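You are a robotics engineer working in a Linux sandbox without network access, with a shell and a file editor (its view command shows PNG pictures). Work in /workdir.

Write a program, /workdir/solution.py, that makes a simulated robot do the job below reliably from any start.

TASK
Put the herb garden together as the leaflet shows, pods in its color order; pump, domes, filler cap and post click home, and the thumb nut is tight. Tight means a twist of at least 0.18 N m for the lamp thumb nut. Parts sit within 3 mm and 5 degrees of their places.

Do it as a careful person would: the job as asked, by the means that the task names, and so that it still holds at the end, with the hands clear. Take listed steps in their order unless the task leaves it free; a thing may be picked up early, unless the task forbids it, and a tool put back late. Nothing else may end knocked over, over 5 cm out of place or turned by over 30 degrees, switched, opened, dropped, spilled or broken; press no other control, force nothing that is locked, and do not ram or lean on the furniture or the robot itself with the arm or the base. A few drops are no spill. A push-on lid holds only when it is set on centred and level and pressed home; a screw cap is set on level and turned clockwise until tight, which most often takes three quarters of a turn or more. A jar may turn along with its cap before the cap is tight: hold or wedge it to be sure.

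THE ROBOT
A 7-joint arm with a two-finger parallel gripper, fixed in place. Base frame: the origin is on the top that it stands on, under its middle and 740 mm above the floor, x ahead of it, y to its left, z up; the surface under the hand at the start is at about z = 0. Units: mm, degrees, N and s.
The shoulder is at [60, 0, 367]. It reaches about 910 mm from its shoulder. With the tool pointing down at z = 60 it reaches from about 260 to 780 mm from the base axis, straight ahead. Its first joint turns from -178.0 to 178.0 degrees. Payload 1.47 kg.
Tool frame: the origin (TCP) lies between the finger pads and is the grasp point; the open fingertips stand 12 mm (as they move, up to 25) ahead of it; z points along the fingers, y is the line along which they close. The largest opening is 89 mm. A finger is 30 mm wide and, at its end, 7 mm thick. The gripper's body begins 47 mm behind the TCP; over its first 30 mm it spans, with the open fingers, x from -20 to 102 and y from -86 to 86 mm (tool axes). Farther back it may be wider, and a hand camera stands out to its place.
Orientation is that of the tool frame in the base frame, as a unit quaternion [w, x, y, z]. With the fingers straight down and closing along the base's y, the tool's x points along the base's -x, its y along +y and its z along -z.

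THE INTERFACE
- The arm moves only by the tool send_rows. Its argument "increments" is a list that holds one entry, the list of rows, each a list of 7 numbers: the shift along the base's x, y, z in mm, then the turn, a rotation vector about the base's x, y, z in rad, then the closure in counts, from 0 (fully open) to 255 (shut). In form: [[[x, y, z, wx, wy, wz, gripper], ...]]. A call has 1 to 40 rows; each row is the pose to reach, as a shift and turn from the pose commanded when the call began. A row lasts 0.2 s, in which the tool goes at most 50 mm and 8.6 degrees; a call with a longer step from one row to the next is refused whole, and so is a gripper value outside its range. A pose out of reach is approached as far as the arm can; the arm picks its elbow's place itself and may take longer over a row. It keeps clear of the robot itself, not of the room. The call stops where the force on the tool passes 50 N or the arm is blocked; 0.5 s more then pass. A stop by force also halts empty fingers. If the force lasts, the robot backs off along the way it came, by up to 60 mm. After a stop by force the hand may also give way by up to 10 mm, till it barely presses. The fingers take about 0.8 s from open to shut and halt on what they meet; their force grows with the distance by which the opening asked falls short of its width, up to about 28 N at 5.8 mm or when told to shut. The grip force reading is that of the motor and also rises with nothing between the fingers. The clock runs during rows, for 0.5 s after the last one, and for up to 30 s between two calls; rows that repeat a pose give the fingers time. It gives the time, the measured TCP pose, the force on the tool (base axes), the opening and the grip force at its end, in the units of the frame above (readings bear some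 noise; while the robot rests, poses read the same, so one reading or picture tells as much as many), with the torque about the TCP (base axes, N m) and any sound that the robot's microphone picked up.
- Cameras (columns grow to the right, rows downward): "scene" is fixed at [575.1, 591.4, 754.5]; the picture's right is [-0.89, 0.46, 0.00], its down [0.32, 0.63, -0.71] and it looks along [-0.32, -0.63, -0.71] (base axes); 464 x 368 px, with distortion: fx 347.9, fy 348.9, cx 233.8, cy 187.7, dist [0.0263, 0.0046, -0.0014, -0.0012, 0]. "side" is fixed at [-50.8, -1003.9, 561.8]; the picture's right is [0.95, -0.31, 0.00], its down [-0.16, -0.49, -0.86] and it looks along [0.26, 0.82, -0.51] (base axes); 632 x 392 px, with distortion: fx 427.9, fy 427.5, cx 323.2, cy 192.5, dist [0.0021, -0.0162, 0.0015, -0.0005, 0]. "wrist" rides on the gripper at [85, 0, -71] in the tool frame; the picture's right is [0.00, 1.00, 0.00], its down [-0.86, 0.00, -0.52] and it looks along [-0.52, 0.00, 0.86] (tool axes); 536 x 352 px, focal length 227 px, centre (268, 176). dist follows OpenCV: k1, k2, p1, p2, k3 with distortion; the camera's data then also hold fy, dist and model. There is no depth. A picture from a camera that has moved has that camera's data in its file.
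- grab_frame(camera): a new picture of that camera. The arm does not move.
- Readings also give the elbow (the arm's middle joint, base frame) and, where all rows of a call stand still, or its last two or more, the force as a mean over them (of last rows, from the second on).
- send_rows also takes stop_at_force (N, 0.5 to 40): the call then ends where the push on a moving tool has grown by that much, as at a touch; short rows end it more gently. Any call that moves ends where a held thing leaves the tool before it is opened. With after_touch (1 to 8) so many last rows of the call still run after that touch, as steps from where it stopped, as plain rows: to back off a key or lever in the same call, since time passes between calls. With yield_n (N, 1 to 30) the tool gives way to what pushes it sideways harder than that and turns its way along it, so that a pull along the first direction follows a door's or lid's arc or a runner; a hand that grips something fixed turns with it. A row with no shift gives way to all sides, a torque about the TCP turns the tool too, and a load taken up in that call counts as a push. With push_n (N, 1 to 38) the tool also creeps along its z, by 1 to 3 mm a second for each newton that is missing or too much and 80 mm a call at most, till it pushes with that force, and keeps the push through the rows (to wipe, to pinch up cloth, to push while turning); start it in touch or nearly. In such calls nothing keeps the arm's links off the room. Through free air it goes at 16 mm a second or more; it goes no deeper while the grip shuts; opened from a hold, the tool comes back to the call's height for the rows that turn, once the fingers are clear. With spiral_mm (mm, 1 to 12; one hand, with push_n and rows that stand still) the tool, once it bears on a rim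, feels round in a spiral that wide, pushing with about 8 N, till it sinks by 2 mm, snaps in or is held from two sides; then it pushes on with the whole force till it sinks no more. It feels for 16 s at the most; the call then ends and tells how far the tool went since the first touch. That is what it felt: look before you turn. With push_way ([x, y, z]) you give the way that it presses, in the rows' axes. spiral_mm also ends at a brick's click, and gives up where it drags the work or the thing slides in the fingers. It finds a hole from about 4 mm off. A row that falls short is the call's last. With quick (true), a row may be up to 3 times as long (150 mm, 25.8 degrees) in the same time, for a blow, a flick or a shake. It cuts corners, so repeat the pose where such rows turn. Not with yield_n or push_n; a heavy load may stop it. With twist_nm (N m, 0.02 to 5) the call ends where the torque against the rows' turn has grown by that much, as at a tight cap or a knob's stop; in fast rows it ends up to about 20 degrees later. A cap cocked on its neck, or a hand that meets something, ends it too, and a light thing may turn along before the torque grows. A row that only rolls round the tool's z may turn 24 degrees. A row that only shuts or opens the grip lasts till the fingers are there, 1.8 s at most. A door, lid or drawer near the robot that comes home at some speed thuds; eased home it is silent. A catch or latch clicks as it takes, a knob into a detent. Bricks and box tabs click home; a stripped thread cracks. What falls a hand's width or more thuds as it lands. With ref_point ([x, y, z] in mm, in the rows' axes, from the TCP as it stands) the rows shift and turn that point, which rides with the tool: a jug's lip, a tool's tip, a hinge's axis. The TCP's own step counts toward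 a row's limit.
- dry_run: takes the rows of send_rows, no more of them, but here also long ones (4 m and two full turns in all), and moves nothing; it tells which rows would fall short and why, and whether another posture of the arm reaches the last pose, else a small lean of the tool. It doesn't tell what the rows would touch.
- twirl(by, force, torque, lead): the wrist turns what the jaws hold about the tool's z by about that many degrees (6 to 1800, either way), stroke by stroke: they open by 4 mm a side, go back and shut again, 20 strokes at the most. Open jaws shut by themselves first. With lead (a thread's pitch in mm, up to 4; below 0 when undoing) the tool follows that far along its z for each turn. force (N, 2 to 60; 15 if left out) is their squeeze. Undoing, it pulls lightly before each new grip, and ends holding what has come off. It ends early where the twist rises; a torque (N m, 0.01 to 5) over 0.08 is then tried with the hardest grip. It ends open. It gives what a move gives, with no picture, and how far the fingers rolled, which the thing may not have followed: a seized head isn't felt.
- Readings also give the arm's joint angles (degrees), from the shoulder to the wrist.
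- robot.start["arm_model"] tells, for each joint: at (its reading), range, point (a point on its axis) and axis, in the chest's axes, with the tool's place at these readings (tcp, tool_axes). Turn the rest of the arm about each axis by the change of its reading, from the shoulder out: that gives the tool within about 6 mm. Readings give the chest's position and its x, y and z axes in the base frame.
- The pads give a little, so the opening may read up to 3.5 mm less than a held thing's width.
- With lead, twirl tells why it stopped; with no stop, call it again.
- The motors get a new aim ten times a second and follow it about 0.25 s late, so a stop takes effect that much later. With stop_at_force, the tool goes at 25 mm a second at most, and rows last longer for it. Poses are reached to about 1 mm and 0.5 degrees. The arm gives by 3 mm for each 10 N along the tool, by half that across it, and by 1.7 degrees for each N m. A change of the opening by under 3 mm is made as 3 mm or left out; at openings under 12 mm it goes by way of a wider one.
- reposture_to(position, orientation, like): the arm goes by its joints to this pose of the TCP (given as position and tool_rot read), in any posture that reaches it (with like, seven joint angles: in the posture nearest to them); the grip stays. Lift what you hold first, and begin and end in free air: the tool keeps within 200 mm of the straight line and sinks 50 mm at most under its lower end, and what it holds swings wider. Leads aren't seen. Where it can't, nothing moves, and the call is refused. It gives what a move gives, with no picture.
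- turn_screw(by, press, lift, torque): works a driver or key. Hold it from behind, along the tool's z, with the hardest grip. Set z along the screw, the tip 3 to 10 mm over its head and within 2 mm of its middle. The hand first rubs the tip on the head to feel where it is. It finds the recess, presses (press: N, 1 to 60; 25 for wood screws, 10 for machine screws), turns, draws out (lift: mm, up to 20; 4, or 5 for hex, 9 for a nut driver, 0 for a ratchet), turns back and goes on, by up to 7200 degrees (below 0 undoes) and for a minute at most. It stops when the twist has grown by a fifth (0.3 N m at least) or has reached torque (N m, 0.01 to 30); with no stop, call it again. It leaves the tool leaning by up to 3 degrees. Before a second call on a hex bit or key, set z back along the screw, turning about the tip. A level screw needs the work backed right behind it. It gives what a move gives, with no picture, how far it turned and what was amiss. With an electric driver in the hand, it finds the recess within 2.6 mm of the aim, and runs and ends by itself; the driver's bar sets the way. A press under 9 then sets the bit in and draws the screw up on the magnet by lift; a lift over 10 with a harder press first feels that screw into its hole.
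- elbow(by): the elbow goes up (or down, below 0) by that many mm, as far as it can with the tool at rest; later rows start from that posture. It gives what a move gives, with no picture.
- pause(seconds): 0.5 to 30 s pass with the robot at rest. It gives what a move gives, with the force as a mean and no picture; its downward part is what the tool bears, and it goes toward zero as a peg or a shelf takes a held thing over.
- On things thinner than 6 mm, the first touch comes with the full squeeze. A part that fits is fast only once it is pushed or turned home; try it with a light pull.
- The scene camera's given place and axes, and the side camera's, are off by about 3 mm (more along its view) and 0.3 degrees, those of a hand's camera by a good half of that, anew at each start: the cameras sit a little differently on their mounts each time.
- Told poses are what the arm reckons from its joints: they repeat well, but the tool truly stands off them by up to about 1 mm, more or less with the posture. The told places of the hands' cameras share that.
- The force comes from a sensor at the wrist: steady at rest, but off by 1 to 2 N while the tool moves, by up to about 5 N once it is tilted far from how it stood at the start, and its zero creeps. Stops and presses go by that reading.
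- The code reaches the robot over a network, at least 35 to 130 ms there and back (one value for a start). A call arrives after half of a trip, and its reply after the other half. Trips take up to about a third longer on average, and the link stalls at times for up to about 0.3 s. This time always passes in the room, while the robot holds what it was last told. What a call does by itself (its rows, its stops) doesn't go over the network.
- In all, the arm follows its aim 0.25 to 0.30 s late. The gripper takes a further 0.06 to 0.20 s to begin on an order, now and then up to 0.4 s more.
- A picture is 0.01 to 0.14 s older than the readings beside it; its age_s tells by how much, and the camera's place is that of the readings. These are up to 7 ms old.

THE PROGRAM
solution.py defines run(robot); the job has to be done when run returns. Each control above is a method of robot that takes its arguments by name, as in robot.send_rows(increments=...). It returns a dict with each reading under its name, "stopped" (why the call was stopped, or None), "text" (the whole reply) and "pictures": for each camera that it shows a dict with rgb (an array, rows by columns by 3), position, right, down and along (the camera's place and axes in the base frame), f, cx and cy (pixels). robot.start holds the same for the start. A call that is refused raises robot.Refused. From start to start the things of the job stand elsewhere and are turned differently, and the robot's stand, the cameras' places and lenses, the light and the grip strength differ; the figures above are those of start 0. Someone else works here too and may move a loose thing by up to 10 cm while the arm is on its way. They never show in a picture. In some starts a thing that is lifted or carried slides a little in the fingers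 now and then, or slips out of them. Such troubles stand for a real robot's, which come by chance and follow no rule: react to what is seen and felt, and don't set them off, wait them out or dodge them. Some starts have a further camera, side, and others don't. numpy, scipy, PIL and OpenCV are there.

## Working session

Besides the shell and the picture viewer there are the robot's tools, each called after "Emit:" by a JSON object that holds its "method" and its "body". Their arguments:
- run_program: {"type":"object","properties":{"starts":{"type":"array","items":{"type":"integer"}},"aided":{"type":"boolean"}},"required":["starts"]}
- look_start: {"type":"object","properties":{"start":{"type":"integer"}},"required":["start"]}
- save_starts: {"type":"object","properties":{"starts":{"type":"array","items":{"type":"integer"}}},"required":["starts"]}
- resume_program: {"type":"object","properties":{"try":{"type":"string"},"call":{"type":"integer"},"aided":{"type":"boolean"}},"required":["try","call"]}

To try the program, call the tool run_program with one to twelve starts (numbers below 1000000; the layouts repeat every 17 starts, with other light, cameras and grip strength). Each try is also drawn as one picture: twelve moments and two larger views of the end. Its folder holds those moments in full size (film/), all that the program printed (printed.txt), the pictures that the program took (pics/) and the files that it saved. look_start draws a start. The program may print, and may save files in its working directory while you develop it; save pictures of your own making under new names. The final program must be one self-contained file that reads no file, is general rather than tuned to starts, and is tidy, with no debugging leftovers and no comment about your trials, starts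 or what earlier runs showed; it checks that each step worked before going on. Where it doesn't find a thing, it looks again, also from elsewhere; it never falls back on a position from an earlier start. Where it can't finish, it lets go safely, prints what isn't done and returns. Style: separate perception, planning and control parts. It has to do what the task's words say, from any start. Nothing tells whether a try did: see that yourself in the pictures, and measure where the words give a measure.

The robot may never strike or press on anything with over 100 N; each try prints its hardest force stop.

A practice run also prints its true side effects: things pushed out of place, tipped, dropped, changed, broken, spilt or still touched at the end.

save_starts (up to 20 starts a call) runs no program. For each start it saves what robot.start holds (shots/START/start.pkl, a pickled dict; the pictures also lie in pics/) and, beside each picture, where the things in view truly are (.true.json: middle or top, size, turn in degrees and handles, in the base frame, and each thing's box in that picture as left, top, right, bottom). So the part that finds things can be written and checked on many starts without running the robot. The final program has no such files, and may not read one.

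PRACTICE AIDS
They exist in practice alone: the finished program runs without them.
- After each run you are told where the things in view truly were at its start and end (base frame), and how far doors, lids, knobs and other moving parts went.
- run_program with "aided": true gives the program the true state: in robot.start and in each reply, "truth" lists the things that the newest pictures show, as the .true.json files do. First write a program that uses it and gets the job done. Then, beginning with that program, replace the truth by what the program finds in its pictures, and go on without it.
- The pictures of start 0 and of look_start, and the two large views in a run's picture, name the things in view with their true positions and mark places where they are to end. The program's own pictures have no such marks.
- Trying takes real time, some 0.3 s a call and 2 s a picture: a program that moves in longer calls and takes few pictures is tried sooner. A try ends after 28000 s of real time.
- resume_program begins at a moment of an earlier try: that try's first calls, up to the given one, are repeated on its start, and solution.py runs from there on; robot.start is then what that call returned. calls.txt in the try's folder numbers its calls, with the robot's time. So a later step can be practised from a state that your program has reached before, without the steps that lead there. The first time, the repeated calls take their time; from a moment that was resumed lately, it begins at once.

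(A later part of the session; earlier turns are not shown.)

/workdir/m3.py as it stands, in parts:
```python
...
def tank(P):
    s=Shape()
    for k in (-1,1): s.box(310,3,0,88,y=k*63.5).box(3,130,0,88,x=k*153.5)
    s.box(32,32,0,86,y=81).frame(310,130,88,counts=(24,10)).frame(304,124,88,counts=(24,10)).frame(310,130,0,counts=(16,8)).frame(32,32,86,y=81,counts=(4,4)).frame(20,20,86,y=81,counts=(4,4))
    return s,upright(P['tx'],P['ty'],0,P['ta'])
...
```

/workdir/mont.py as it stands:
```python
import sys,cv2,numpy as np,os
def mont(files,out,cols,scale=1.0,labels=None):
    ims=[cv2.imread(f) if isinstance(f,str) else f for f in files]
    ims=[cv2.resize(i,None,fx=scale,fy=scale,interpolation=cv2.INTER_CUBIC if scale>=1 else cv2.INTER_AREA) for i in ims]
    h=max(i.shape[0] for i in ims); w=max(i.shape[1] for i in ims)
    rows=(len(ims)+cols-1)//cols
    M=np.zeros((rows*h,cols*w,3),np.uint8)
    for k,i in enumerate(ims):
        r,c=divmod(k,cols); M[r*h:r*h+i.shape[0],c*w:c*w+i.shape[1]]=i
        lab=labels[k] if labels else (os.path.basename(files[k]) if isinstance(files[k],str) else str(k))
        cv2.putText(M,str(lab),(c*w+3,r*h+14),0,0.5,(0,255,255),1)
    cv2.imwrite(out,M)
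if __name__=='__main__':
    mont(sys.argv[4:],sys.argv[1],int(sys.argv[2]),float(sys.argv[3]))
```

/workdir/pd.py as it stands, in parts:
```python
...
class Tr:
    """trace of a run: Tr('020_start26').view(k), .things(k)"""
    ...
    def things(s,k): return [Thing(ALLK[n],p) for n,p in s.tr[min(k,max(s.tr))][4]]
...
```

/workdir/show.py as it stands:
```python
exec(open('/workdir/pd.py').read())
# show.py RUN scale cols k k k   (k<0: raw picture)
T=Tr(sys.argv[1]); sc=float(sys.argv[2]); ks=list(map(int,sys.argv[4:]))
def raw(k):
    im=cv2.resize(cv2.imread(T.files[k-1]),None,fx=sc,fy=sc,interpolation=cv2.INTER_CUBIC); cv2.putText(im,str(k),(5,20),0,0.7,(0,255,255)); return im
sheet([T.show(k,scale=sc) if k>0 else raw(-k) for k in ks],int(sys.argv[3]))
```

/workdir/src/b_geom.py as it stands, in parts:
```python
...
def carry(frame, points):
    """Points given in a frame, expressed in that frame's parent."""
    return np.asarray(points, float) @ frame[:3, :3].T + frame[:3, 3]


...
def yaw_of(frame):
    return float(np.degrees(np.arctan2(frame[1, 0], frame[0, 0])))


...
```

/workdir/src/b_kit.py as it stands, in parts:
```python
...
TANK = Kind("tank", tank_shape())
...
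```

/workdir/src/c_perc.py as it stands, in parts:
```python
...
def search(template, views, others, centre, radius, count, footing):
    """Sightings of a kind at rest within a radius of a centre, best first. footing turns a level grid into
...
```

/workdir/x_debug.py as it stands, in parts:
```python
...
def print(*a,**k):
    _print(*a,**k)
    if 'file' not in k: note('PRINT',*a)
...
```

```bash
cd /workdir && sed -n 1,140p src/b_kit.py; python3 show.py 030_start50 1.3 2 27 28 29 -29
```

```text
class Kind:
    """A sort of thing: its shape, its symmetry, where the fingers may take it, and how it comes to rest.

    period   turn about its z after which it looks the same (0 if it is round)
    bands    (heading, width, x, y, lowest, highest): the jaws close to that width across that
             heading, on the line x, y between those heights
    spares   further bands, which do for moving it about but not for fitting it
    topples  (axis, degrees) by which it may lie turned after a fall
    stance   its pose when it stands as the kit is laid out
    """

    def __init__(self, name, shape, period=360, bands=(), spares=(), topples=(), stance=np.eye(4)):
        self.name, self.shape, self.period = name, shape, period
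        self.bands, self.spares, self.topples, self.stance = bands, spares, topples, stance
        self.low, self.high = shape.bounds()
        self.middle = (self.low + self.high) / 2
        self.radius = float(np.linalg.norm(self.high - self.low)) / 2

    def rests(self):
        """Its poses at rest over the table: the stance, then the toppled ones."""
        toppled = [pose(rot=turn(axis, degrees)) for axis, degrees in self.topples]
        return [self.stance, *(raised(frame, -carry(frame, self.shape.skin(3)[0])[:, 2].min()) for frame in toppled)]

    def skin(self):
        return self.shape.skin(np.clip(self.radius / 8, 5, 14))[0]

    def spins(self):
        """The turns about its z that leave it the same."""
        return [upright(0, 0, 0, yaw) for yaw in np.arange(0, 360, self.period or 15)]


class Thing:
    """A thing of some kind at some pose."""

    def __init__(self, kind, frame):
        self.kind, self.pose = kind, frame

    @property
    def middle(self):
        return carry(self.pose, self.kind.middle)

    @property
    def stands(self):
        return self.pose[2, 2] > 0.9

    @property
    def rest(self):
        """The number of its kind's rest that is nearest to how it lies."""
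        return int(np.argmax([max((rest @ spin)[2, :3] @ self.pose[2, :3] for spin in self.kind.spins)
                              for rest in self.kind.rests]))

    def distance(self, points):
        return self.kind.shape.distance(carry(inverse(self.pose), points))

    def hides(self, points, eye, grow=-0.3):
        back = inverse(self.pose)
        return self.kind.shape.hides(carry(back, points), carry(back, eye), grow)


POD_PLACES = (-108.0, -36.0, 36.0, 108.0)
POD_ROW, FRONT_ROW, SOCKET = 22.0, -35.0, 81.0
POLE = np.array([-110.0, 175.0])
POD_COLOURS = ("green", "purple", "yellow", "red")


def tank_shape():
    shape = Shape().painted("white").box(307, 126, 0, 11).box(32, 32, 0, 86, y=SOCKET).bore(10, 86, y=SOCKET)
    for s in (-1, 1):
        shape.box(309, 4, 3, 87.3, y=s * 63).box(4, 129, 3, 87.3, x=s * 153)
    shape.painted(None)
    for s in (-1, 1):
        for length, width, x, y, counts in ((39, 2.8, 0, s * 20.1 - 5, (5, 0)), (2.8, 23.4, s * 28, -5, (0, 4))):
            shape.box(length, width, 11, 15.9, x, y).frame(length, width, 15.9, x, y, counts, contour=1)
            shape.frame(length, width, 11, x, y, counts, contour=-1)
        shape.line((s * 59.7, -65.3, 25.7), (s * 59.7, -65.3, 54.4), 5)
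        shape.line((-60, -65.3, 40 + s * 14.4), (60, -65.3, 40 + s * 14.4), 10)
    shape.frame(310.2, 130.2, 87.3, counts=(24, 12), contour=1).frame(302, 122.1, 87.3, counts=(24, 12), contour=-1)
    shape.frame(306, 125.6, 0, counts=(12, 0), contour=-1).corners(32, 32, 0, 86, y=SOCKET)
    return shape.frame(32, 32, 86, y=SOCKET, contour=1).frame(20.6, 20.6, 86, y=SOCKET)


def deck_shape():
    shape = Shape().painted("grey").box(310, 130, 9, 13).box(60, 12, 13, 35, y=FRONT_ROW)
    shape.painted(None).box(300, 120, 0, 9)
    for x, y, radius in [(x, POD_ROW, 18.7) for x in POD_PLACES] + [(-108, FRONT_ROW, 6.8), (108, FRONT_ROW, 11.1)]:
        shape.bore(radius, 13, x, y).ring(radius, 13, x, y, count=int(radius + 8))
    return shape.frame(310, 130, 13, counts=(24, 12)).frame(59, 11, 35, y=FRONT_ROW, counts=(6, 2))


def lamp_shape():
    shape = Shape().painted("white").box(260, 48, 0, 16, y=-59).box(24, 20, 0, 16, y=-25.5).box(32, 32, 0, 24)
    shape.frame(259, 47, 15.5, y=-59, counts=(16, 6)).frame(259, 47, 0.5, y=-59, counts=(16, 6))
    return shape.bore(7, 24).frame(32, 32, 24).frame(15, 15, 24, counts=(4, 4)).frame(32, 32, 0).corners(32, 32, 0, 24)


def pump_shape():
    shape = Shape().painted("dark").box(52, 36, 0, 29).box(49, 33, 0, 30)
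    shape.frame(51.2, 35.4, 29.4, counts=(10, 8)).frame(51.2, 35.4, 0.8, counts=(10, 8)).corners(51, 35, 0, 29)
    return shape.painted("teal").cone(4.3, 30, 4.3, 40, limb=2).ring(4.2, 40, count=12)


def basket_shape():
    shape = Shape().painted("black").cone(14, 0, 18, 42, limb=8).cone(24.5, 42, 24.5, 45).cone(20, 45, 20, 57, limb=3)
    return shape.ring(14, 0).ring(24.5, 42, count=40).ring(24.5, 45, count=40).ring(19.4, 57.3).ring(16.8, 57.5)


def pod_shape(colour):
    shape = Shape().painted("brown").cone(11, 0, 14, 50, limb=10).ring(10.8, 0)
    return shape.painted(colour).cone(15, 50, 15, 64, limb=4).ring(15, 50).ring(15, 64)


def dome_shape():
    shape = Shape().painted("sky").cone(23.5, 0, 23.5, 25.5, limb=8).cone(23.5, 25.5, 20, 33.5).cone(20, 33.5, 12, 36.9)
    return shape.fillet(23.5, 37, 11.5).ring(23.6, 0, count=48).ring(23.6, 4.2, count=48)


def cap_shape():
    shape = Shape().painted("blue").cone(10.5, 0, 10.5, 8.6, limb=2).cone(16, 8.6, 16, 21.8, limb=4)
    return shape.cone(16, 21.8, 14.2, 24).ring(10.5, 0, count=20).ring(16, 8.6).ring(16, 21.8).ring(14.2, 24)


def gauge_shape():
    shape = Shape().cone(4, 0, 7, 8).cone(11.1, 60.5, 11.1, 63).painted("white").cone(7, 8, 7, 60.5, limb=10)
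    shape.ring(7, 8, count=20).ring(11.1, 61, count=24).ring(11.1, 63, count=16).ring(6.3, 98.5, count=20)
    for z in (72, 81, 90):
        shape.ring(6.3, z, count=10)
    return shape.painted("orange").cone(6.3, 63, 6.3, 98.5, limb=6)


def nut_shape():
    shape = Shape().painted("grey").cone(15, 0, 15, 18.7, limb=4).cone(15, 18.7, 12.1, 22)
    return shape.ring(15, 0).ring(15, 18.7).ring(12.1, 22).ring(4.6, 0, count=16)


def post_shape():
```

View /workdir/v/s.png

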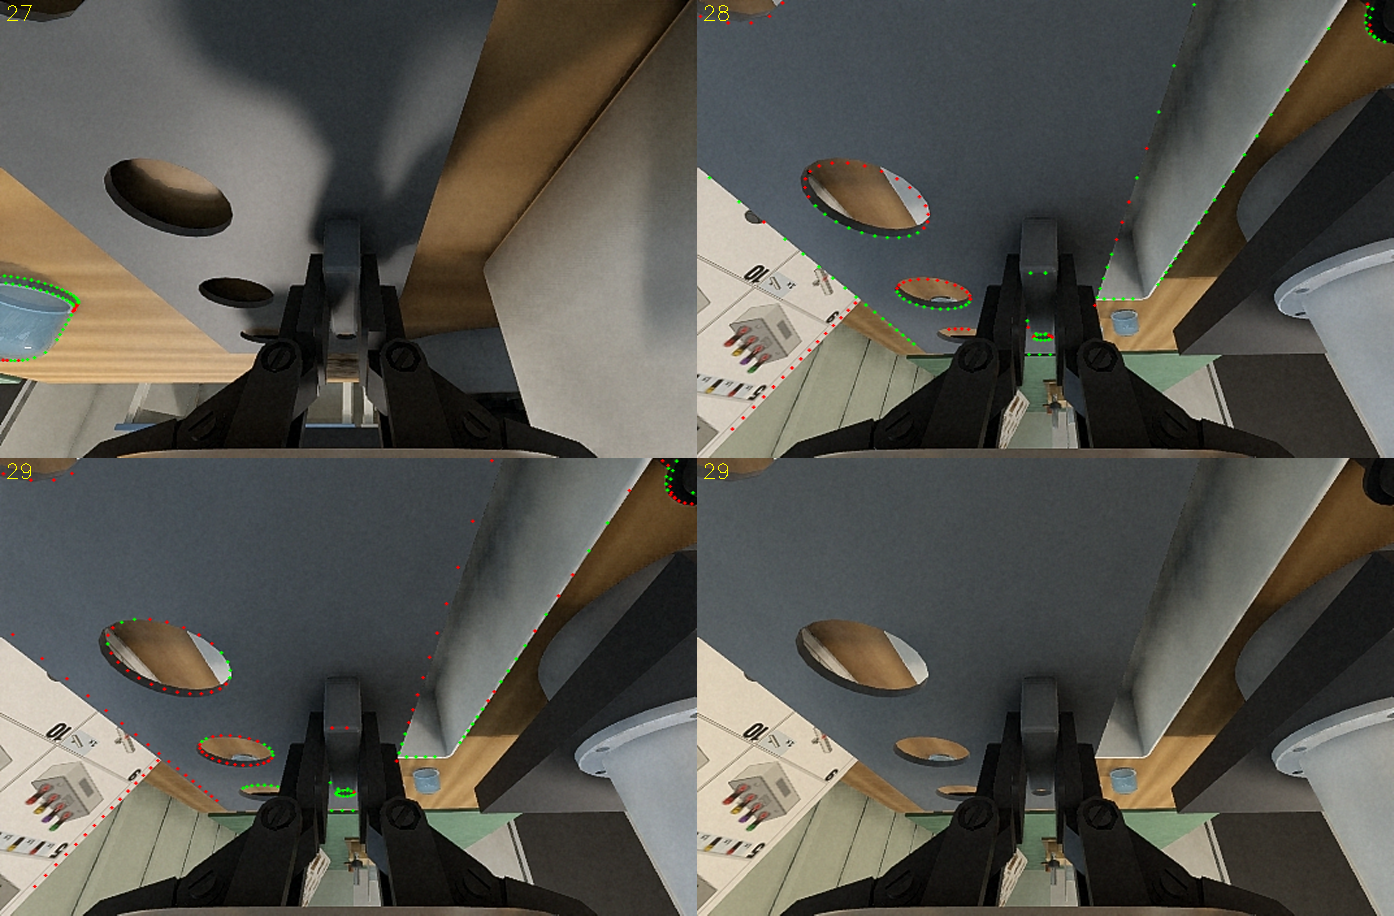

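```bash
cd /workdir && cat > t50.py <<'E'
exec(open('/workdir/pd.py').read())
T=Tr('030_start50')
for k in (24,25,26,27,28,29):
    t=T.tr[k]; tank=[x for x in T.things(k+1) if x.kind is TANK][0]
    print(k,'est tank',carry(tank.pose,(0,16,44)),round(yaw_of(tank.pose),2), 'tool',t[2][:3,3])
    if t[5]: d=t[2]@t[5][1]; print('   held',t[5][0],carry(d,(0,0,17.5)),round(yaw_of(d),2),d[2,:3])
    for x in t[8] or []:
        if 'tank' in x['name'] or 'deck' in x['name'] or 'pump' in x['name']: print('    ',{a:b for a,b in x.items() if a not in('box','handles','size')})
E
python3 t50.py; ls runs/030_start50 runs/030_start50/film; sed -n 140,229p src/b_kit.py
```

```text
24 est tank [279.91 -98.2   44.  ] -93.49 tool [262.2 -96.7 144.6]
   held pump [257.81 -96.42 123.08] -93.31 [-0.  0.  1.]
     {'name': 'herb garden tank', 'centre': [280.0, -97.0, 44.0], 'yaw': -93.0, 'tilt': 0, 'foot_top_z': [0.0, 88.0]}
     {'name': 'planting deck', 'centre': [237.0, 165.0, 18.0], 'yaw': -2.0, 'tilt': 0, 'foot_top_z': [0.0, 35.0]}
     {'name': 'water pump', 'centre': [258.0, -97.0, 126.0], 'yaw': 87.0, 'tilt': 0, 'foot_top_z': [105.0, 146.0]}
25 est tank [280.08 -98.11  44.  ] -93.38 tool [260.9 -97.1 123.3]
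     {'name': 'herb garden tank', 'centre': [280.0, -97.0, 44.0], 'yaw': -93.0, 'tilt': 0, 'foot_top_z': [0.0, 88.0]}
     {'name': 'planting deck', 'centre': [237.0, 165.0, 18.0], 'yaw': -2.0, 'tilt': 0, 'foot_top_z': [0.0, 35.0]}
     {'name': 'water pump', 'centre': [259.0, -96.0, 32.0], 'yaw': 87.0, 'tilt': 0, 'foot_top_z': [12.0, 52.0]}
26 est tank [280.08 -98.11  44.  ] -93.38 tool [242.6 129.4 109.8]
     {'name': 'herb garden tank', 'centre': [280.0, -97.0, 44.0], 'yaw': -93.0, 'tilt': 0, 'foot_top_z': [0.0, 88.0]}
     {'name': 'planting deck', 'centre': [237.0, 165.0, 18.0], 'yaw': -2.0, 'tilt': 0, 'foot_top_z': [0.0, 35.0]}
     {'name': 'water pump', 'centre': [259.0, -96.0, 31.0], 'yaw': 87.0, 'tilt': 0, 'foot_top_z': [11.0, 51.0]}
27 est tank [280.08 -98.11  44.  ] -93.38 tool [241.9 129.8  44.7]
     {'name': 'herb garden tank', 'centre': [280.0, -97.0, 44.0], 'yaw': -93.0, 'tilt': 0, 'foot_top_z': [0.0, 88.0]}
     {'name': 'planting deck', 'centre': [237.0, 165.0, 18.0], 'yaw': -2.0, 'tilt': 0, 'foot_top_z': [0.0, 35.0]}
     {'name': 'water pump', 'centre': [259.0, -96.0, 31.0], 'yaw': 87.0, 'tilt': 0, 'foot_top_z': [11.0, 51.0]}
28 est tank [279.62 -99.59  44.  ] -93.33 tool [ 298.5 -107.4  168.9]
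   held deck [ 333.7  -102.42  141.5 ] -93.4 [-0.   -0.01  1.  ]
     {'name': 'herb garden tank', 'centre': [280.0, -97.0, 44.0], 'yaw': -93.0, 'tilt': 0, 'foot_top_z': [0.0, 88.0]}
     {'name': 'planting deck', 'centre': [334.0, -103.0, 141.0], 'yaw': -93.0, 'tilt': 0, 'foot_top_z': [124.0, 159.0]}
     {'name': 'water pump', 'centre': [259.0, -96.0, 31.0], 'yaw': 87.0, 'tilt': 0, 'foot_top_z': [11.0, 51.0]}
29 est tank [279.62 -99.59  44.  ] -93.33 tool [ 298.7 -108.   168.8]
   held deck [ 334.35 -103.21  140.72] -93.09 [ 0. -0.  1.]
     {'name': 'herb garden tank', 'centre': [279.0, -97.0, 44.0], 'yaw': -93.0, 'tilt': 0, 'foot_top_z': [0.0, 88.0]}
     {'name': 'planting deck', 'centre': [334.0, -105.0, 142.0], 'yaw': -94.0, 'tilt': 1, 'foot_top_z': [122.0, 163.0]}
     {'name': 'water pump', 'centre': [259.0, -96.0, 31.0], 'yaw': 87.0, 'tilt': 0, 'foot_top_z': [11.0, 51.0]}
runs/030_start50:
calls.txt
film
film.png
log.txt
pics
printed.txt
scene.pkl
solution.py
trace.pkl

runs/030_start50/film:
00_0s.png
01_16s.png
02_36s.png
03_84s.png
04_123s.png
05_148s.png
06_168s.png
07_198s.png
08_239s.png
09_286s.png
10_336s.png
11_393s.png
def post_shape():
    shape = Shape().box(20, 20, 0, 166.5).box(14, 14, 167.5, 190.4)
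    shape.painted("sky").box(20, 20, 166.5, 167.5).box(14, 14, 190.4, 191.4).cone(3.8, 191.4, 3.8, 203.5, limb=2)
    shape.corners(19.5, 19.5, 0, 167.5, count=12).frame(19.5, 19.5, 167.5).frame(19.5, 19.5, 0, counts=(10, 10))
    return shape.corners(13.5, 13.5, 167.5, 191.6).frame(13.5, 13.5, 191.6, counts=(4, 4)).ring(3, 204, count=12)


def holder_shape():
    shape = Shape().box(120, 60, 0, 38, x=30).box(36, 36, 38, 62)
    shape.frame(120, 60, 38, x=30, counts=(12, 8)).frame(120, 60, 0, x=30, counts=(12, 8))
    return shape.corners(120, 60, 0, 38, x=30).frame(36, 36, 62).corners(36, 36, 38, 62, count=3)


def rack_shape():
    shape = Shape().box(232, 48, 0, 30)
    for x in RACK_PLACES:
        shape.ring(13, 30, x, count=20).bore(13, 30, x)
    return shape.frame(232, 48, 30, counts=(16, 5)).frame(232, 48, 0, counts=(16, 5))


def stand_shape():
    """The robot's own plate, foot, column and pole."""
    shape = Shape().box(280, 350, 58, 100, y=45).cone(130, 0, 130, 22).cone(100, 22, 100, 58)
    return shape.cone(66, 100, 66, 430, x=60).cone(30, 100, 30, 1200, *POLE)


def fingertip(opening):
    """How far the fingertips stand ahead of the TCP."""
    return float(np.sqrt(55 ** 2 - (opening / 2 - 9) ** 2) - 30)


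@functools.lru_cache(maxsize=None)
def gripper_kind(opening):
    """The gripper and its camera in the tool's frame, for an opening in whole mm."""
    shape, tip, inner = Shape(), fingertip(opening), opening / 2
    knuckle = max(inner + 42, 62)
    for s in (-1, 1):
        shape.box(30, 7.5, tip - 16, tip, y=s * (inner + 3.75)).box(30, 10, tip - 40, tip - 16, y=s * (inner + 5))
        shape.box(24, 22, tip - 62, tip - 38, y=s * (inner + 13)).box(20, 26, -66, tip - 58, y=s * (inner + 19))
    shape.box(18, 2 * knuckle, -80, -52).box(48, 104, -77, -47, x=3).box(74, 104, -150, -77)
    shape.box(24, 40, -125, -80, x=-46).box(50, 40, -112, -84, x=55)
    return Kind("gripper", shape.box(36, 42, -105, -60, x=94))


def open_fingers_shape():
    """The edges of the fully open fingers that stand out against the background, in the tool's frame."""
    shape = Shape().box(74, 104, -150, -77)
    for s in (-1, 1):
        shape.line((-14, s * 44.2, -22), (-14, s * 44.2, 6)).line((-11, s * 44.45, 11), (9, s * 44.45, 11))
        shape.line((14, s * 53.65, -26), (14, s * 53.65, -8)).line((14, s * 47.3, 12), (14, s * 51, 12), 5)
    return shape


RACK_PLACES = (-88.5, -29.5, 29.5, 88.5)
RACK_FLOOR = 5.0
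LEAFLET_SIZE = (422.0, 302.0)

TANK = Kind("tank", tank_shape())
DECK = Kind("deck", deck_shape(), bands=[(heading, 12, 0, FRONT_ROW, 16, 35) for heading in (0, 180)])
LAMP = Kind("lamp", lamp_shape(), bands=[(heading, 32, 0, 0, 4, 24) for heading in (90, 270)])
PUMP = Kind("pump", pump_shape(), 180, [(0, 36, 0, 0, 15, 30), (90, 52, 0, 0, 12, 30)],
            [(0, 36, 0, 0, 4, 24), (90, 52, 0, 0, 4, 24)], [("x", 90), ("y", 90), ("x", 145)])
BASKET = Kind("basket", basket_shape(), 0, [(0, 40, 0, 0, 46.5, 57)], [(0, 34, 0, 0, 12, 30)], [("y", 76), ("y", 180)])
PODS = {colour: Kind(colour + " pod", pod_shape(colour), 0, [(0, 30, 0, 0, 54.5, 64)], [(0, 27, 0, 0, 20, 40)],
                     [("y", 85.4), ("y", 180)]) for colour in POD_COLOURS}
DOME = Kind("dome", dome_shape(), 0, [(0, 47, 0, 0, 6, 24)], [], [("y", 90), ("y", 180)])
CAP = Kind("filler cap", cap_shape(), 0, [(0, 32, 0, 0, 10.5, 22)], [(0, 32, 0, 0, 8.8, 15)], [("y", 90), ("y", 180)])
NUT = Kind("thumb nut", nut_shape(), 0, [(0, 30, 0, 0, 4, 18)], [(0, 30, 0, 0, 1, 10), (0, 30, 0, 0, 11, 19)],
           [("y", 90), ("y", 180)])
GAUGE = Kind("gauge", gauge_shape(), 0, [(0, 15, 0, 0, 74, 98)], [], [("y", 85.5)], upright(0, 0, 8))
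POST = Kind("post", post_shape(), 90, [(0, 20, 0, 0, 144, 167)], [(0, 20, 0, 0, 95, 120)], [("y", 90)], upright(0, 0, 42))
HOLDER = Kind("holder", holder_shape())
RACK = Kind("rack", rack_shape(), 180)
RACK_HOLE = Kind("hole", Shape().painted("hole").cone(13, 29.5, 13, 30).ring(13, 30), 0)
LEAFLET = Kind("leaflet", Shape().painted("print").box(*LEAFLET_SIZE, -3, 0).frame(*LEAFLET_SIZE, 0, counts=(30, 24)),
               stance=pose((0, 0, 134.5), turn("x", 60)))
LEAFLET_PROP = Kind("leaflet's prop", Shape().box(LEAFLET_SIZE[0], 45, 0, 266, y=97).box(LEAFLET_SIZE[0], 75, 0, 130, y=38))
WALL = Kind("wall", Shape().box(4000, 200, -100, 1500, y=100))
OPEN_FINGERS = Kind("fingers", open_fingers_shape())
STAND = Kind("stand", stand_shape())
TABLE = Kind("table", Shape().box(4000, 4000, -100, 0))

# How many there are of each kind.
KIT = {LEAFLET: 1, TANK: 1, DECK: 1, LAMP: 1, PUMP: 1, BASKET: 4, **{pod: 1 for pod in PODS.values()},
       DOME: 4, CAP: 1, NUT: 1, GAUGE: 1, POST: 1, RACK: 1, HOLDER: 1}
LARGE, SMALL = (LEAFLET, TANK, DECK, LAMP), (PUMP, BASKET, *PODS.values(), DOME, CAP, NUT)
IN_HOLDER = {POST: POST.stance, GAUGE: upright(65, 0) @ GAUGE.stance}

# Where the leaflet's fifth panel draws the pods' caps, on the sheet.
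LEAFLET_PODS = np.array([(-169.0, 5.0, 0), (-155.3, 0.3, 0), (-141.6, -4.4, 0), (-127.9, -9.1, 0)])
```

```bash
cd /workdir && for r in runs/026_start3[459] runs/026_start4[03] runs/030_start4[45679] runs/030_start51; do echo $r; sed -n '/plan deck/,/plan basket 1/p' $r/log.txt | grep -E "plan deck|garden|slide|feel False|PRINT" | cut -c12-110 | head -12; done
```

```text
runs/026_start34
runs/026_start35
 plan deck ('0.6 tilt 0 at', [255.0, 214.0], '', 'lean 0')
   slide [-0.2 -0.5 -0.2] [-0.2  0.1 -0.1] s0.81 n97
   garden pic 20 True s0.97 n21 tank [0. 0.] 0.1 base [0. 0.]
   feel False off [-0.5  0.3  2.7] z120.4 F[ 0.  0. -1.] w12.0 : the force on the
   garden pic 21 True s0.71 n183 tank [-0.2 -0.2] -0.2 base [-0.2 -0.2]
runs/026_start39
 plan deck ('1.3 tilt 0 at', [247.0, 199.0], '', 'lean 0')
   slide [-0.8 -0.5  0. ] [-0.2  0.1  0.1] s0.80 n102
   garden pic 20 True s0.98 n22 tank [0.4 0.3] 0.0 base [0.4 0.3]
   feel False off [-0.2 -0.2  2.7] z127.9 F[-1. -0. -1.] w12.1 : the force on the
   garden pic 21 True s0.76 n186 tank [0.4 0.6] -0.1 base [0.4 0.6]
runs/026_start40
 plan deck ('1.4 tilt 12 at', [317.0, 77.0], '', 'lean 0')
   slide [0.7 0.2 0.2] [-0.   0.2  0. ] s0.58 n114
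   garden pic 20 True s0.97 n24 tank [-0.1  1.8] 0.0 base [-0.1  1.8]
   feel False off [-0.2  0.4  3.3] z127.4 F[ 0.  0. -2.] w11.9 : the force on the
   garden pic 21 True s0.72 n178 tank [-0.5 -0.8] 0.2 base [-0.5 -0.8]
runs/026_start43
 plan deck ('0.9 tilt 0 at', [302.0, -2.0], '', 'lean 0')
   slide [ 0.  -0.7  0.3] [ 0.3  0.3 -0. ] s0.79 n100
   garden pic 20 True s0.98 n21 tank [-0.   0.6] 0.1 base [-0.   0.6]
   feel False off [0.5 0.1 2.5] z120.2 F[ 0. -0. -2.] w11.9 : the force on the
   garden pic 21 True s0.79 n177 tank [-0.1  0.2] -0.2 base [-0.1  0.2]
runs/030_start44
 plan deck ('0.8 tilt 0 at', [301.0, 7.0], '', 'lean 0')
   slide [-1.4 -0.2 -3.1] [-0.  -0.1 -0.1] s0.87 n95
   garden pic 24 True s0.87 n21 tank [-0.1  0.4] 0.1 base [-0.1  0.4]
   feel False off [ 0.2 -0.   3.3] z123.7 F[ 0. -0. -1.] w12.0 : the force on the
   garden pic 25 True s0.73 n187 tank [ 0.1 -0.7] 0.1 base [ 0.1 -0.7]
runs/030_start45
 plan deck ('2.7 tilt 12 at', [176.0, 254.0], '', 'lean 0')
   feel False off [-0.9  0.9  4.8] z52.7 F[-2.  1.  3.] w27.9 : the force on the
 PRINT deck: the fingers met something on their way to the part
   garden pic 25 True s0.75 n104 tank [ 0.3 -0.5] -0.0 base [ 0.3 -0.5]
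 plan deck ('3.2 tilt 12 at', [176.0, 255.0], '', 'lean 0')
   feel False off [-0.7  0.6  5.9] z53.8 F[-0.  0.  1.] w27.5 : the force on the
 PRINT deck: the fingers met something on their way to the part
   garden pic 28 True s0.76 n105 tank [-0.1  0.1] 0.1 base [-0.1  0.1]
 plan deck ('3.2 tilt 32 at', [176.0, 255.0], '', 'lean 0')
   slide [ 1.4 -2.  -7.9] [-2.1 -1.3  0.3] s0.80 n105
   garden pic 31 True s0.91 n23 tank [-0.6  1.8] 0.0 base [-0.6  1.8]
   garden pic 32 True s0.72 n179 tank [ 0.7 -1. ] 0.0 base [ 0.7 -1. ]
runs/030_start46
 plan deck ('1.0 tilt 12 at', [314.0, 64.0], '', 'lean 0')
   slide [-0.7 -0.2 -0.3] [-0.2  0.2  0.1] s0.82 n102
   garden pic 24 True s0.99 n24 tank [-1.8  1.8] -0.0 base [-1.8  1.8]
   feel False off [-0.1  0.   2.5] z121.8 F[ 1.  0. -2.] w12.0 : the force on the
   garden pic 25 True s0.70 n169 tank [ 0.5 -0.5] 0.1 base [ 0.5 -0.5]
runs/030_start47
 plan deck ('2.7 tilt 22 at', [328.0, 87.0], '', 'lean 0')
   slide [ 0.3 -0.8  0.5] [-0.2 -0.1  0.1] s0.71 n99
   garden pic 37 True s0.89 n23 tank [-1.5  0.6] 0.2 base [-1.5  0.6]
   feel False off [ 0.3 -0.7  2.6] z122.6 F[ 0. -0. -2.] w12.0 : the force on the
   garden pic 38 True s0.68 n175 tank [0.5 0. ] 0.1 base [0.5 0. ]
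runs/030_start49
 plan deck ('1.2 tilt 12 at', [291.0, 66.0], '', 'lean 0')
   slide [-0.2  0.2  0.2] [-0.1  0.   0.1] s0.81 n97
   garden pic 66 True s0.98 n20 tank [0.3 0. ] -0.1 base [0.3 0. ]
   feel False off [-0.6  0.   3.2] z122.4 F[-0. -0. -2.] w12.0 : the force on the
   garden pic 67 True s0.76 n169 tank [0.3 0.3] 0.2 base [0.3 0.3]
runs/030_start51
 plan deck ('1.9 tilt 22 at', [315.0, 164.0], '', 'lean 0')
   slide [-0.6 -0.   0. ] [ 0.   0.1 -0.1] s0.79 n107
   garden pic 30 True s0.94 n23 tank [-1.1  1.8] 0.3 base [-1.1  1.8]
   feel False off [ 0.8 -0.6  2.6] z122.8 F[ 0.  1. -2.] w12.0 : the force on the
   garden pic 31 True s0.64 n176 tank [-0.6 -1.7] -0.2 base [-0.6 -1.7]
```

```bash
cd /workdir && sed -n 1,260p src/c_perc.py
```

```text
# =============================================================================
# 2. Perception
# =============================================================================

# Each paint's range of hue (None: neutral), saturation and brightness.
PAINTS = {
    "white": (None, (-1, 0.17), (0.36, 2)),
    "grey": (None, (-1, 0.19), (0.11, 0.58)),
    "dark": (None, (-1, 0.24), (0.05, 0.42)),
    "black": (None, (-1, 0.42), (-1, 0.21)),
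    "metal": (None, (-1, 0.28), (0.15, 2)),
    "brown": (None, (-1, 2), (-1, 0.27)),
    "hole": (None, (-1, 2), (-1, 0.3)),
    "wood": ((24, 43), (0.3, 0.78), (0.1, 2)),
    "sky": ((160, 228), (0.05, 0.42), (0.36, 2)),
    "blue": ((205, 240), (0.45, 2), (0.12, 2)),
    "teal": ((155, 196), (0.3, 2), (0.12, 2)),
    "green": ((95, 148), (0.33, 2), (0.15, 2)),
    "purple": ((252, 310), (0.27, 2), (0.15, 2)),
    "yellow": ((43, 66), (0.58, 2), (0.25, 2)),
    "red": ((-14, 14), (0.42, 2), (0.2, 2)),
    "orange": ((14, 31), (0.63, 2), (0.25, 2)),
}
WOOD_TINT = np.array([1.29, 1.0, 0.64])


def within(values, low, high, softness):
    """1 well inside a range, 0 well outside of it."""
    return np.clip(np.minimum(values - low, high - values) / (2 * softness) + 0.5, 0, 1)


def paint_map(rgb, paint):
    """How well each pixel of a picture (values 0 to 1) fits a paint."""
    if paint == "print":    # white with fine lines all over it
        paper = paint_map(rgb, "white")
        lines = cv2.morphologyEx(rgb[..., 1], cv2.MORPH_BLACKHAT, np.ones((5, 5), np.uint8)) > 0.06
        inked = cv2.GaussianBlur(np.float32(lines) * cv2.dilate(paper, np.ones((5, 5), np.uint8)), (0, 0), 14)
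        return np.minimum(inked / 0.05, 1) * np.minimum(2 * cv2.GaussianBlur(paper, (0, 0), 4), 1)
    hue, saturation, value = cv2.split(cv2.cvtColor(rgb, cv2.COLOR_RGB2HSV))
    saturation = saturation * value / (value + 0.03)
    hues, saturations, values = PAINTS[paint]
    if hues is None:    # shade is bluish, so a cool tint counts for less
        fit, saturation = 1.0, saturation * (1 - 0.55 * within(hue, 150, 260, 15))
    else:
        half = (hues[1] - hues[0]) / 2
        fit = within(wrap(hue - hues[0] - half), -half, half, 3)
    return fit * within(saturation, *saturations, 0.04) * within(value, *values, 0.04)


class Mount:
    """What is learnt about the hand camera: how it sits against what it is told to, and its colour balance."""

    def __init__(self):
        self.error = np.zeros(6)
        self.balance = np.ones(3, np.float32)

    def balance_on_wood(self, pictures):
        """Takes the colour cast out, by the wooden top that fills much of the pictures."""
        pixels = np.vstack([np.asarray(picture["rgb"], np.float32)[::4, ::4].reshape(-1, 3) for picture in pictures])
        hue, saturation, value = cv2.cvtColor(pixels[None], cv2.COLOR_RGB2HSV)[0].T
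        wood = pixels[(hue > 15) & (hue < 50) & (saturation > 0.35) & (value > 50)]
        if len(wood) > 500:
            self.balance = np.clip(WOOD_TINT / np.median(wood / wood[:, 1:2], axis=0), 0.8, 1.25).astype(np.float32)


class View:
    """One picture of the hand camera, with the gripper as it stood."""

    def __init__(self, picture, tool, opening, mount):
        axes = np.c_[picture["right"], picture["down"], picture["along"]]
        self.told = pose(picture["position"], Rotation.from_matrix(axes).as_matrix())
        self.focal, self.centre = picture["f"], np.array([picture["cx"], picture["cy"]]) - 0.5
        self.rgb = np.minimum(np.asarray(picture["rgb"], np.float32) / 255 * mount.balance, 1)
        self.lab = cv2.GaussianBlur(cv2.cvtColor(self.rgb, cv2.COLOR_RGB2Lab), (0, 0), 0.6)
        self.size = np.array(self.rgb.shape[1::-1])
        self.tool, self.mount = tool, mount
        self.gripper = Thing(gripper_kind(round(opening)), tool)
        self.framed = np.zeros(self.rgb.shape[:2], bool)
        self.framed[2:-16, 2:-2] = True
        self.open = self.framed & ~self._covered()
        self.maps = {}

    @property
    def camera(self):
        return self.told @ nudge(self.mount.error)

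    @property
    def eye(self):
        return self.camera[:3, 3]

    def _covered(self):
        """Mask of the pixels that show the gripper."""
        width, height = self.size
        columns, rows = np.meshgrid(np.arange(0, width, 2) + 0.5, np.arange(0, height, 2) + 0.5)
        rays = np.c_[(np.c_[columns.ravel(), rows.ravel()] - self.centre) / self.focal, np.ones(rows.size)]
        back = inverse(self.tool) @ self.camera
        covered = self.gripper.kind.shape.hides(carry(back, 400 * rays), carry(back, 25 * rays), 1.0)
        return cv2.resize(covered.reshape(rows.shape).astype(np.uint8), (width, height), None, 0, 0, 0).astype(bool)

    def project(self, points):
        camera = self.camera
        local = (np.asarray(points) - camera[:3, 3]) @ camera[:3, :3]
        return self.focal * local[..., :2] / np.maximum(local[..., 2:], 1e-3) + self.centre

    def index(self, points):
        """Row and column of the pixels that show the points; those outside fall on the masked border."""
        pixels = np.clip(self.project(points) + 0.5, 0, self.size - 1).astype(np.int32)
        return pixels[..., 1], pixels[..., 0]

    def shows(self, points):
        return self.open[self.index(points)]

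    def fit_of(self, paints):
        """How well each pixel fits any of the paints; 0 where the gripper is."""
        if paints not in self.maps:
            self.maps[paints] = np.max([paint_map(self.rgb, paint) for paint in paints], axis=0) * self.open
        return self.maps[paints]

    def sample(self, image, pixels):
        pixels = pixels.astype(np.float32)
        return cv2.remap(image, pixels[..., 0], pixels[..., 1], cv2.INTER_CUBIC, borderMode=cv2.BORDER_REPLICATE)


# ---- Measuring a pose by edges ----------------------------------------------

def hidden_by(things, target, points, eye):
    """Which of the points on a target some of the things hide from the eye."""
    hidden = np.zeros(len(points), bool)
    way = target.middle - eye
    for thing in things:
        nearest = eye + np.clip((thing.middle - eye) @ way / (way @ way), 0, 1) * way
        if np.linalg.norm(thing.middle - nearest) < thing.kind.radius + target.kind.radius:
            hidden |= thing.hides(points, eye, -0.3 if thing is target else 0.3)
    return hidden


class Edges:
    """A thing's edge points as one view should show them, and the picture's edges near each."""

    def __init__(self, view, thing, others, on_gripper=False):
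        camera = view.camera
        eye = camera[:3, 3]
        points, tangents = thing.kind.shape.outline(carry(inverse(thing.pose), eye))
        points, tangents = carry(thing.pose, points), tangents @ thing.pose[:3, :3].T
        depth = (points - eye) @ camera[:3, 2]
        along = view.project(points + tangents) - view.project(points)
        keep = (depth > 30) & (np.linalg.norm(along, axis=1) * depth > 0.25 * view.focal)
        keep &= view.framed[view.index(points)]
        if not on_gripper:
            behind = keep & ~view.shows(points)
            keep[behind] = (depth[behind] < 135) & ~view.gripper.hides(points[behind], eye, -1.5)
        keep[keep] = ~hidden_by([thing, *(other for other in others if other is not thing)], thing, points[keep], eye)
        self.view, self.points, self.tangents = view, points[keep], tangents[keep]
        self.pixels, self.along = view.project(self.points), unit(along[keep])
        self.normals = np.c_[-self.along[:, 1], self.along[:, 0]]
        local = np.c_[view.focal * self.normals, -(self.normals * (self.pixels - view.centre)).sum(axis=1)]
        self.slopes = (local / depth[keep, None]) @ camera[:3, :3].T

    def gains(self, frame):
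        """Pixels that each point moves across its edge for each mm and degree along and about a frame's axes."""
        moments = np.cross(self.points - frame[:3, 3], self.slopes)
        return np.c_[self.slopes @ frame[:3, :3], np.radians(moments @ frame[:3, :3])]

    def marks(self, reach):
        """Offsets (pixels) and strengths (0 to 1) of the picture's edges across each point."""
        steps = np.arange(-reach - 1, reach + 1.1, 0.5)
        if not len(self.points):
            return np.zeros((2, 0, len(steps) - 4))
        line = self.pixels[:, None] + steps[:, None] * self.normals[:, None]
        left, middle, right = (self.view.sample(self.view.lab, line + s * self.along[:, None]) for s in (-1, 0, 1))
        mean = (left + middle + right) / 3
        across = np.linalg.norm(mean[:, 2:] - mean[:, :-2], axis=2)
        along = np.linalg.norm(right - left, axis=2)[:, 2:-2] / 2
        before, here, after = across[:, :-2], across[:, 1:-1] + 1e-6, across[:, 2:]
        offsets = steps[2:-2] + 0.25 * np.clip((after - before) / np.maximum(2 * here - before - after, 1e-6), -1, 1)
        strongest = cv2.dilate(here, np.ones((1, 11), np.uint8))
        strength = here ** 2 / (here ** 2 + 2.0 ** 2) * np.clip(1 - (along / here) ** 2, 0, 1)
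        strength *= np.minimum(2.5 * here / strongest, 1) ** 2
        return offsets, strength * ((here >= after) & (here > before))


def nearest_marks(edges, width):
    """Offset and weight of the picture's edge that each point belongs to."""
    offsets, strengths = (np.vstack(part) for part in zip(*(e.marks(3) for e in edges)))
    weights = strengths * np.exp(-0.5 * (offsets / width) ** 2)
    best = np.arange(len(weights)), weights.argmax(axis=1)
    return offsets[best], weights[best]


def best_shift(edges, frame, doubt):
    """Tries a grid of motions within the doubt; gives the one that lies best on edges and the grid's steps."""
    gains = np.vstack([e.gains(frame) for e in edges])
    gain = np.sqrt((gains ** 2).mean(axis=0)) * 1.5
    counts = np.minimum(np.floor(gain * doubt / 0.8), 8).astype(int)
    counts[np.argsort(gain * doubt)[:3]] = 0
    steps = doubt / np.maximum(counts, 1)
    grid = np.array(list(itertools.product(*(np.arange(-n, n + 1) for n in counts)))) * steps
    moves = grid @ gains.T
    reach = int(min(np.abs(moves).max() + 2, 40))
    width = max(0.7, 0.5 * (gain * steps * (counts > 0)).max())
    strengths = np.vstack([e.marks(reach)[1] for e in edges])
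    spread = np.zeros_like(strengths)
    for shift in range(-int(5 * width), int(5 * width) + 1):
        spread = np.maximum(spread, np.roll(strengths, shift, axis=1) * np.exp(-0.5 * (shift / 2 / width) ** 2))
    columns = np.clip(np.round(2 * (moves + reach)), 0, spread.shape[1] - 1).astype(int)
    scores = spread[np.arange(len(gains)), columns].mean(axis=1)
    scores -= 0.02 * ((grid / np.maximum(doubt, 1e-9)) ** 2).sum(axis=1)
    return grid[scores.argmax()], np.where(counts > 0, steps, doubt), width


class Fit:
    """How a model lies on the pictures: the share of its edge points that met an edge, their number, and
    how far (mm) the frame's origin may be off."""

    def __init__(self, support=0.0, count=0, spread=np.inf):
        self.support, self.count, self.spread = support, count, spread


def align(things, views, others, frame, doubt):
    """Moves a rigid group of things onto the pictures' edges.

    doubt tells how far (mm, degrees) the group may be off along and about the frame's axes.
    """
    doubt, moved = np.array(doubt, float), np.zeros(6)
    starts = [thing.pose for thing in things]

    def edges_after(motion):
        for thing, start in zip(things, starts):
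            thing.pose = frame @ nudge(motion) @ inverse(frame) @ start
        return [Edges(view, thing, [*things, *others]) for view in views for thing in things]

    left, width = doubt, np.inf
    for _ in range(3):
        edges = edges_after(moved)
        if sum(len(e.points) for e in edges) < 8:
            return Fit()
        if width > 0.7:
            shift, left, width = best_shift(edges, frame @ pose(moved[:3]), left)
            moved = moved + shift
    stiffness = np.diag((0.6 / np.maximum(doubt, 1e-4)) ** 2)
    for width in (1.2, 0.8, 0.6):
        edges = edges_after(moved)
        if sum(len(e.points) for e in edges) < 8:
            return Fit()
        gains = np.vstack([e.gains(frame @ pose(moved[:3])) for e in edges])
        offsets, weights = nearest_marks(edges, width)
        normal = gains.T @ (gains * weights[:, None]) + stiffness
        moved = moved + np.linalg.solve(normal, gains.T @ (weights * offsets) - stiffness @ moved)
    edges_after(moved)
    return Fit(weights.mean(), len(weights), 0.5 * np.sqrt(np.linalg.eigvalsh(np.linalg.inv(normal)[:3, :3]).max()))


def likeness_of(thing, view, others):
    """A kind that has a thing's edges exactly where a view shows them, in the tool's frame. The edges that
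    other things hide stay as they are modelled."""
    edges, shape = Edges(view, thing, []), Shape().box(0, 0, 0, 0)
    offsets, weights = nearest_marks([edges], 1.0)
    hidden = hidden_by(others, thing, edges.points, view.eye)
```

```bash
cd /workdir && cat x_fault.py; sed -n '/plan green/,/RESULT green/p' runs/030_start47/log.txt | cut -c1-200
```

```text
# practice only: lets parts fall in mid-carry
_RNG=[None]; _DROP=set(); _SKIP=('basket 3','basket 4','dome 3','dome 4')
_app=Job.approach
def _approach(self,stop):
    arm=self.arm
    if self.load and _DROP:
        _DROP.clear(); u=_RNG[0].random()
        st=route(arm.joints,stop.way_in[-1],self.hand,[*self.scene.things,OVER_PARTS])
        if st:
            tools=[forward(q)[3] for a,b in zip([arm.joints,*st],st) for q in joint_line(a,b)]
            n=int(u*len(tools))+1; passed=np.cumsum([len(joint_line(a,b)) for a,b in zip([arm.joints,*st],st)])
            k=int((passed<max(n-8,0)).sum())
            for q in st[:k]: arm.swing(q)
            rest=[arm.tool]+tools[(passed[k-1] if k else 0):n]
            rest=[t for a,b in zip(rest,rest[1:]) for t in between(a,b,45,8)] or [arm.tool]
            if len(rest)>6: arm.follow(rest[:-6]); rest=rest[-6:]
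            w,c=arm.held_width,arm.closure; arm.held_width=None; back=arm.tool[:3,:3].T; rest[:1]=between(arm.tool,rest[0],48,8.4)
            rows=[[*(t[:3,3]-arm.tool[:3,3]),*rotvec(t[:3,:3]@back),counts_for(w+12) if i>=len(rest)-3 else c] for i,t in enumerate(rest)]
            arm._call('send_rows',increments=[np.array(rows).tolist()]); note('FAULT',self.load.kind.name,np.round(arm.tool[:3,3]),'u%.1f'%u)
            arm.closure=counts_for(w+12); arm._rows([arm.tool]); raise Dropped('the part has left the fingers')
    return _app(self,stop)
Job.approach=_approach
def _tp(r,b,self):
    k=_CUR[0]; key={'green pod':'basil','purple pod':'chive','yellow pod':'dill','red pod':'thyme'}.get(k.name,k.name.split()[-1]) if k else '?'
    for t in _TRUTH[0] or ():
        if key in t['name'] and (t.get('tilt',0)>4): note('    truth pic',_N[0],t['name'],t['centre'],'tilt',t.get('tilt'),'yaw',t['yaw'])
_CUR=[None]; _wrap(Arm,'picture',_tp)
def _run(robot):
    job=Job(robot); _RNG[0]=np.random.default_rng(int(np.sum(robot.start.get('pictures',{'wrist':{'rgb':1}})['wrist']['rgb'])))
    job.attempt('survey',job.survey,3); res=[]
    for step in job.steps:
        if step.name in _SKIP or any(b.part is None for b in step.bases): continue
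        if step.kind not in _NODROP: _DROP.add(1)
        _CUR[0]=step.kind; t0=_N[1]
        ok=job.attempt(step.name,functools.partial(job.advance,step),6); note('RESULT',step.name,ok,round(_N[1]-t0))
        if not ok:
            res.append(step.name); job.attempt('standing down',job.stand_down,3); job.lost_at=None
            if step.part: job.unseat(step); job.lost_at=None
    _print('failed:',res)
_NODROP=(DECK,)
def print(*a,**k): note('PRINT',*a)
[ 558  642] plan green pod ('0.2 tilt 0 at', [43.0, -398.0], '', 'lean 0')
[ 561  645]   sight pic 76 green pod m0.68 s0.75 n87 d [0.4 0.7] 0.0
[ 566  648]   feel True off [0.1 0.8 0.2] z79.4 F[ 0. -0. -0.] w45.6 
[ 569  650]   grasp z79.4 F[ 0. -0. -0.] w30.1 
[ 579  662]    reply thud None w 42.9 
[ 579  662] FAULT green pod [ 242. -233.  244.] u0.9
[ 580  662] PRINT green pod: the part has left the fingers
[ 580  663]     truth pic 78 basil seed pod [205.0, -335.0, 14.0] tilt 86 yaw 148.0
[ 580  663]   garden pic 78 True s0.61 n347 tank [ 1.  -0.4] -0.0 base [ 1.  -0.4]
[ 580  663]   sight pic 78 green pod m-0.30 s0.62 n38 d [ 4.1 -1.3] 0.0
[ 580  663] RESULT green pod True 22
```

```bash
cd /workdir && cat > st.py <<'E'
import re,glob,collections,sys
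import numpy as np
D=collections.defaultdict(list)
for f in [g for p in sys.argv[1:] for g in glob.glob(f'runs/{p}_*/log.txt')]:
    prev=''
    for l in open(f):
        m=re.search(r'sight pic (\d+) (.*?) m(-?[\d.]+) s([\d.]+) n(\d+) d \[ *(\S+) +(\S+?) *\]',l)
        if m:
            k=m[2].split()[-1]; D[k,'seat' if 'garden' in prev or 'find_again' in prev else 'loose'].append((float(m[3]),float(m[4]),int(m[5]),round(float(np.hypot(float(m[6]),float(m[7]))),1),f[5:8]+f[14:16],int(m[1])))
        prev=l
for k in sorted(D):
    v=D[k]; a=np.array([x[:4] for x in v]); print(k,len(v),'m med %.2f'%np.median(a[:,0]),'low m',sorted(v)[:3],'| big d',sorted(v,key=lambda x:-x[3])[:1])
E
python3 st.py 026 030
```

```text
('basket', 'loose') 41 m med 0.85 low m [(0.73, 0.62, 137, 0.7, '03045', 98), (0.76, 0.75, 137, 0.3, '03046', 35), (0.78, 0.66, 135, 1.0, '03051', 40)] | big d [(0.8, 0.66, 138, 1.0, '03051', 36)]
('basket', 'seat') 30 m med -0.30 low m [(-0.3, 0.03, 97, 0.8, '03045', 68), (-0.3, 0.17, 208, 1.0, '03045', 70), (-0.3, 0.52, 97, 1.0, '02640', 29)] | big d [(-0.3, 0.52, 97, 1.0, '02640', 29)]
('cap', 'loose') 26 m med 0.91 low m [(0.52, 0.77, 78, 0.3, '03044', 88), (0.56, 0.26, 90, 2.6, '03047', 233), (0.57, 0.24, 91, 1.9, '03047', 239)] | big d [(0.73, 0.75, 90, 3.2, '03044', 94)]
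('cap', 'seat') 5 m med 0.86 low m [(0.22, 0.88, 72, 0.3, '03045', 165), (0.77, 0.8, 72, 0.5, '03046', 92), (0.86, 0.21, 72, 3.0, '03047', 245)] | big d [(0.86, 0.21, 72, 3.0, '03047', 245)]
('deck', 'loose') 14 m med 1.13 low m [(0.75, 0.75, 138, 1.7, '03051', 28), (0.88, 0.74, 137, 0.6, '03050', 26), (1.0, 0.68, 131, 0.0, '03049', 64)] | big d [(0.75, 0.75, 138, 1.7, '03051', 28)]
('deck', 'seat') 10 m med 1.01 low m [(0.91, 0.72, 152, 0.2, '02635', 21), (0.94, 0.76, 154, 0.1, '02639', 21), (0.95, 0.72, 145, 0.1, '02640', 21)] | big d [(0.91, 0.72, 152, 0.2, '02635', 21)]
('dome', 'loose') 40 m med 0.66 low m [(-0.07, 0.06, 89, 0.9, '02640', 58), (-0.03, 0.08, 90, 2.7, '03049', 110), (0.5, 0.72, 91, 0.6, '03051', 102)] | big d [(0.53, 0.7, 90, 5.9, '03051', 107)]
('dome', 'seat') 28 m med -0.30 low m [(-0.3, 0.41, 59, 2.6, '03049', 116), (-0.3, 0.45, 78, 3.1, '03047', 94), (-0.3, 0.46, 96, 1.1, '03049', 118)] | big d [(-0.3, 0.45, 78, 3.1, '03047', 94)]
('gauge', 'loose') 37 m med 0.32 low m [(-0.3, 0.0, 0, 0.0, '03047', 321), (-0.3, 0.0, 0, 0.0, '03047', 326), (-0.0, 0.06, 58, 0.3, '03045', 169)] | big d [(0.65, 0.38, 97, 3.4, '03044', 78)]
('gauge', 'seat') 37 m med -0.01 low m [(-0.3, 0.0, 0, 0.0, '03044', 77), (-0.3, 0.0, 0, 0.0, '03045', 161), (-0.3, 0.0, 0, 0.0, '03047', 106)] | big d [(-0.3, 0.06, 11, 2.8, '03047', 108)]
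('lamp', 'loose') 8 m med 1.17 low m [(0.76, 0.4, 44, 2.4, '03044', 111), (1.1, 0.89, 44, 0.4, '03046', 111), (1.14, 0.86, 44, 0.5, '03046', 107)] | big d [(0.76, 0.4, 44, 2.4, '03044', 111)]
('lamp', 'seat') 6 m med 0.92 low m [(0.79, 0.66, 42, 0.8, '02643', 88), (0.89, 0.87, 42, 0.2, '02635', 87), (0.92, 0.77, 42, 0.4, '02639', 86)] | big d [(0.79, 0.66, 42, 0.8, '02643', 88)]
('nut', 'loose') 13 m med 0.86 low m [(0.48, 0.41, 88, 2.3, '03046', 122), (0.57, 0.37, 88, 0.4, '03044', 123), (0.82, 0.5, 83, 0.1, '03046', 119)] | big d [(0.48, 0.41, 88, 2.3, '03046', 122)]
('pod', 'loose') 50 m med 0.72 low m [(0.08, 0.09, 50, 2.6, '03046', 64), (0.16, 0.19, 46, 3.6, '03046', 70), (0.2, 0.1, 50, 4.0, '03046', 61)] | big d [(0.2, 0.1, 50, 4.0, '03046', 61)]
('pod', 'seat') 26 m med -0.30 low m [(-0.3, 0.57, 38, 0.2, '02643', 53), (-0.3, 0.62, 38, 4.3, '03047', 78), (-0.3, 0.63, 38, 1.4, '02643', 49)] | big d [(-0.3, 0.62, 38, 4.3, '03047', 78)]
('post', 'loose') 16 m med 0.22 low m [(-0.3, 0.67, 47, 3.1, '03046', 101), (-0.3, 0.7, 43, 6.2, '03046', 100), (0.16, 0.67, 87, 1.5, '03044', 108)] | big d [(-0.3, 0.7, 43, 6.2, '03046', 100)]
('post', 'seat') 82 m med 0.00 low m [(-0.3, 0.0, 0, 0.0, '03051', 148), (-0.3, 0.0, 0, 0.0, '03051', 150), (-0.3, 0.17, 21, 1.6, '03045', 169)] | big d [(0.16, 0.35, 54, 5.9, '03047', 309)]
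('pump', 'loose') 38 m med 0.78 low m [(-0.3, 0.29, 36, 2.4, '02634', 46), (-0.3, 0.29, 36, 3.5, '02634', 40), (-0.0, 0.02, 52, 0.7, '03051', 19)] | big d [(0.52, 0.25, 21, 5.0, '03051', 22)]
('pump', 'seat') 7 m med 0.59 low m [(0.24, 0.08, 96, 2.2, '02634', 22), (0.26, 0.24, 62, 1.4, '02634', 20), (0.48, 0.67, 52, 0.7, '03045', 22)] | big d [(0.24, 0.08, 96, 2.2, '02634', 22)]
```

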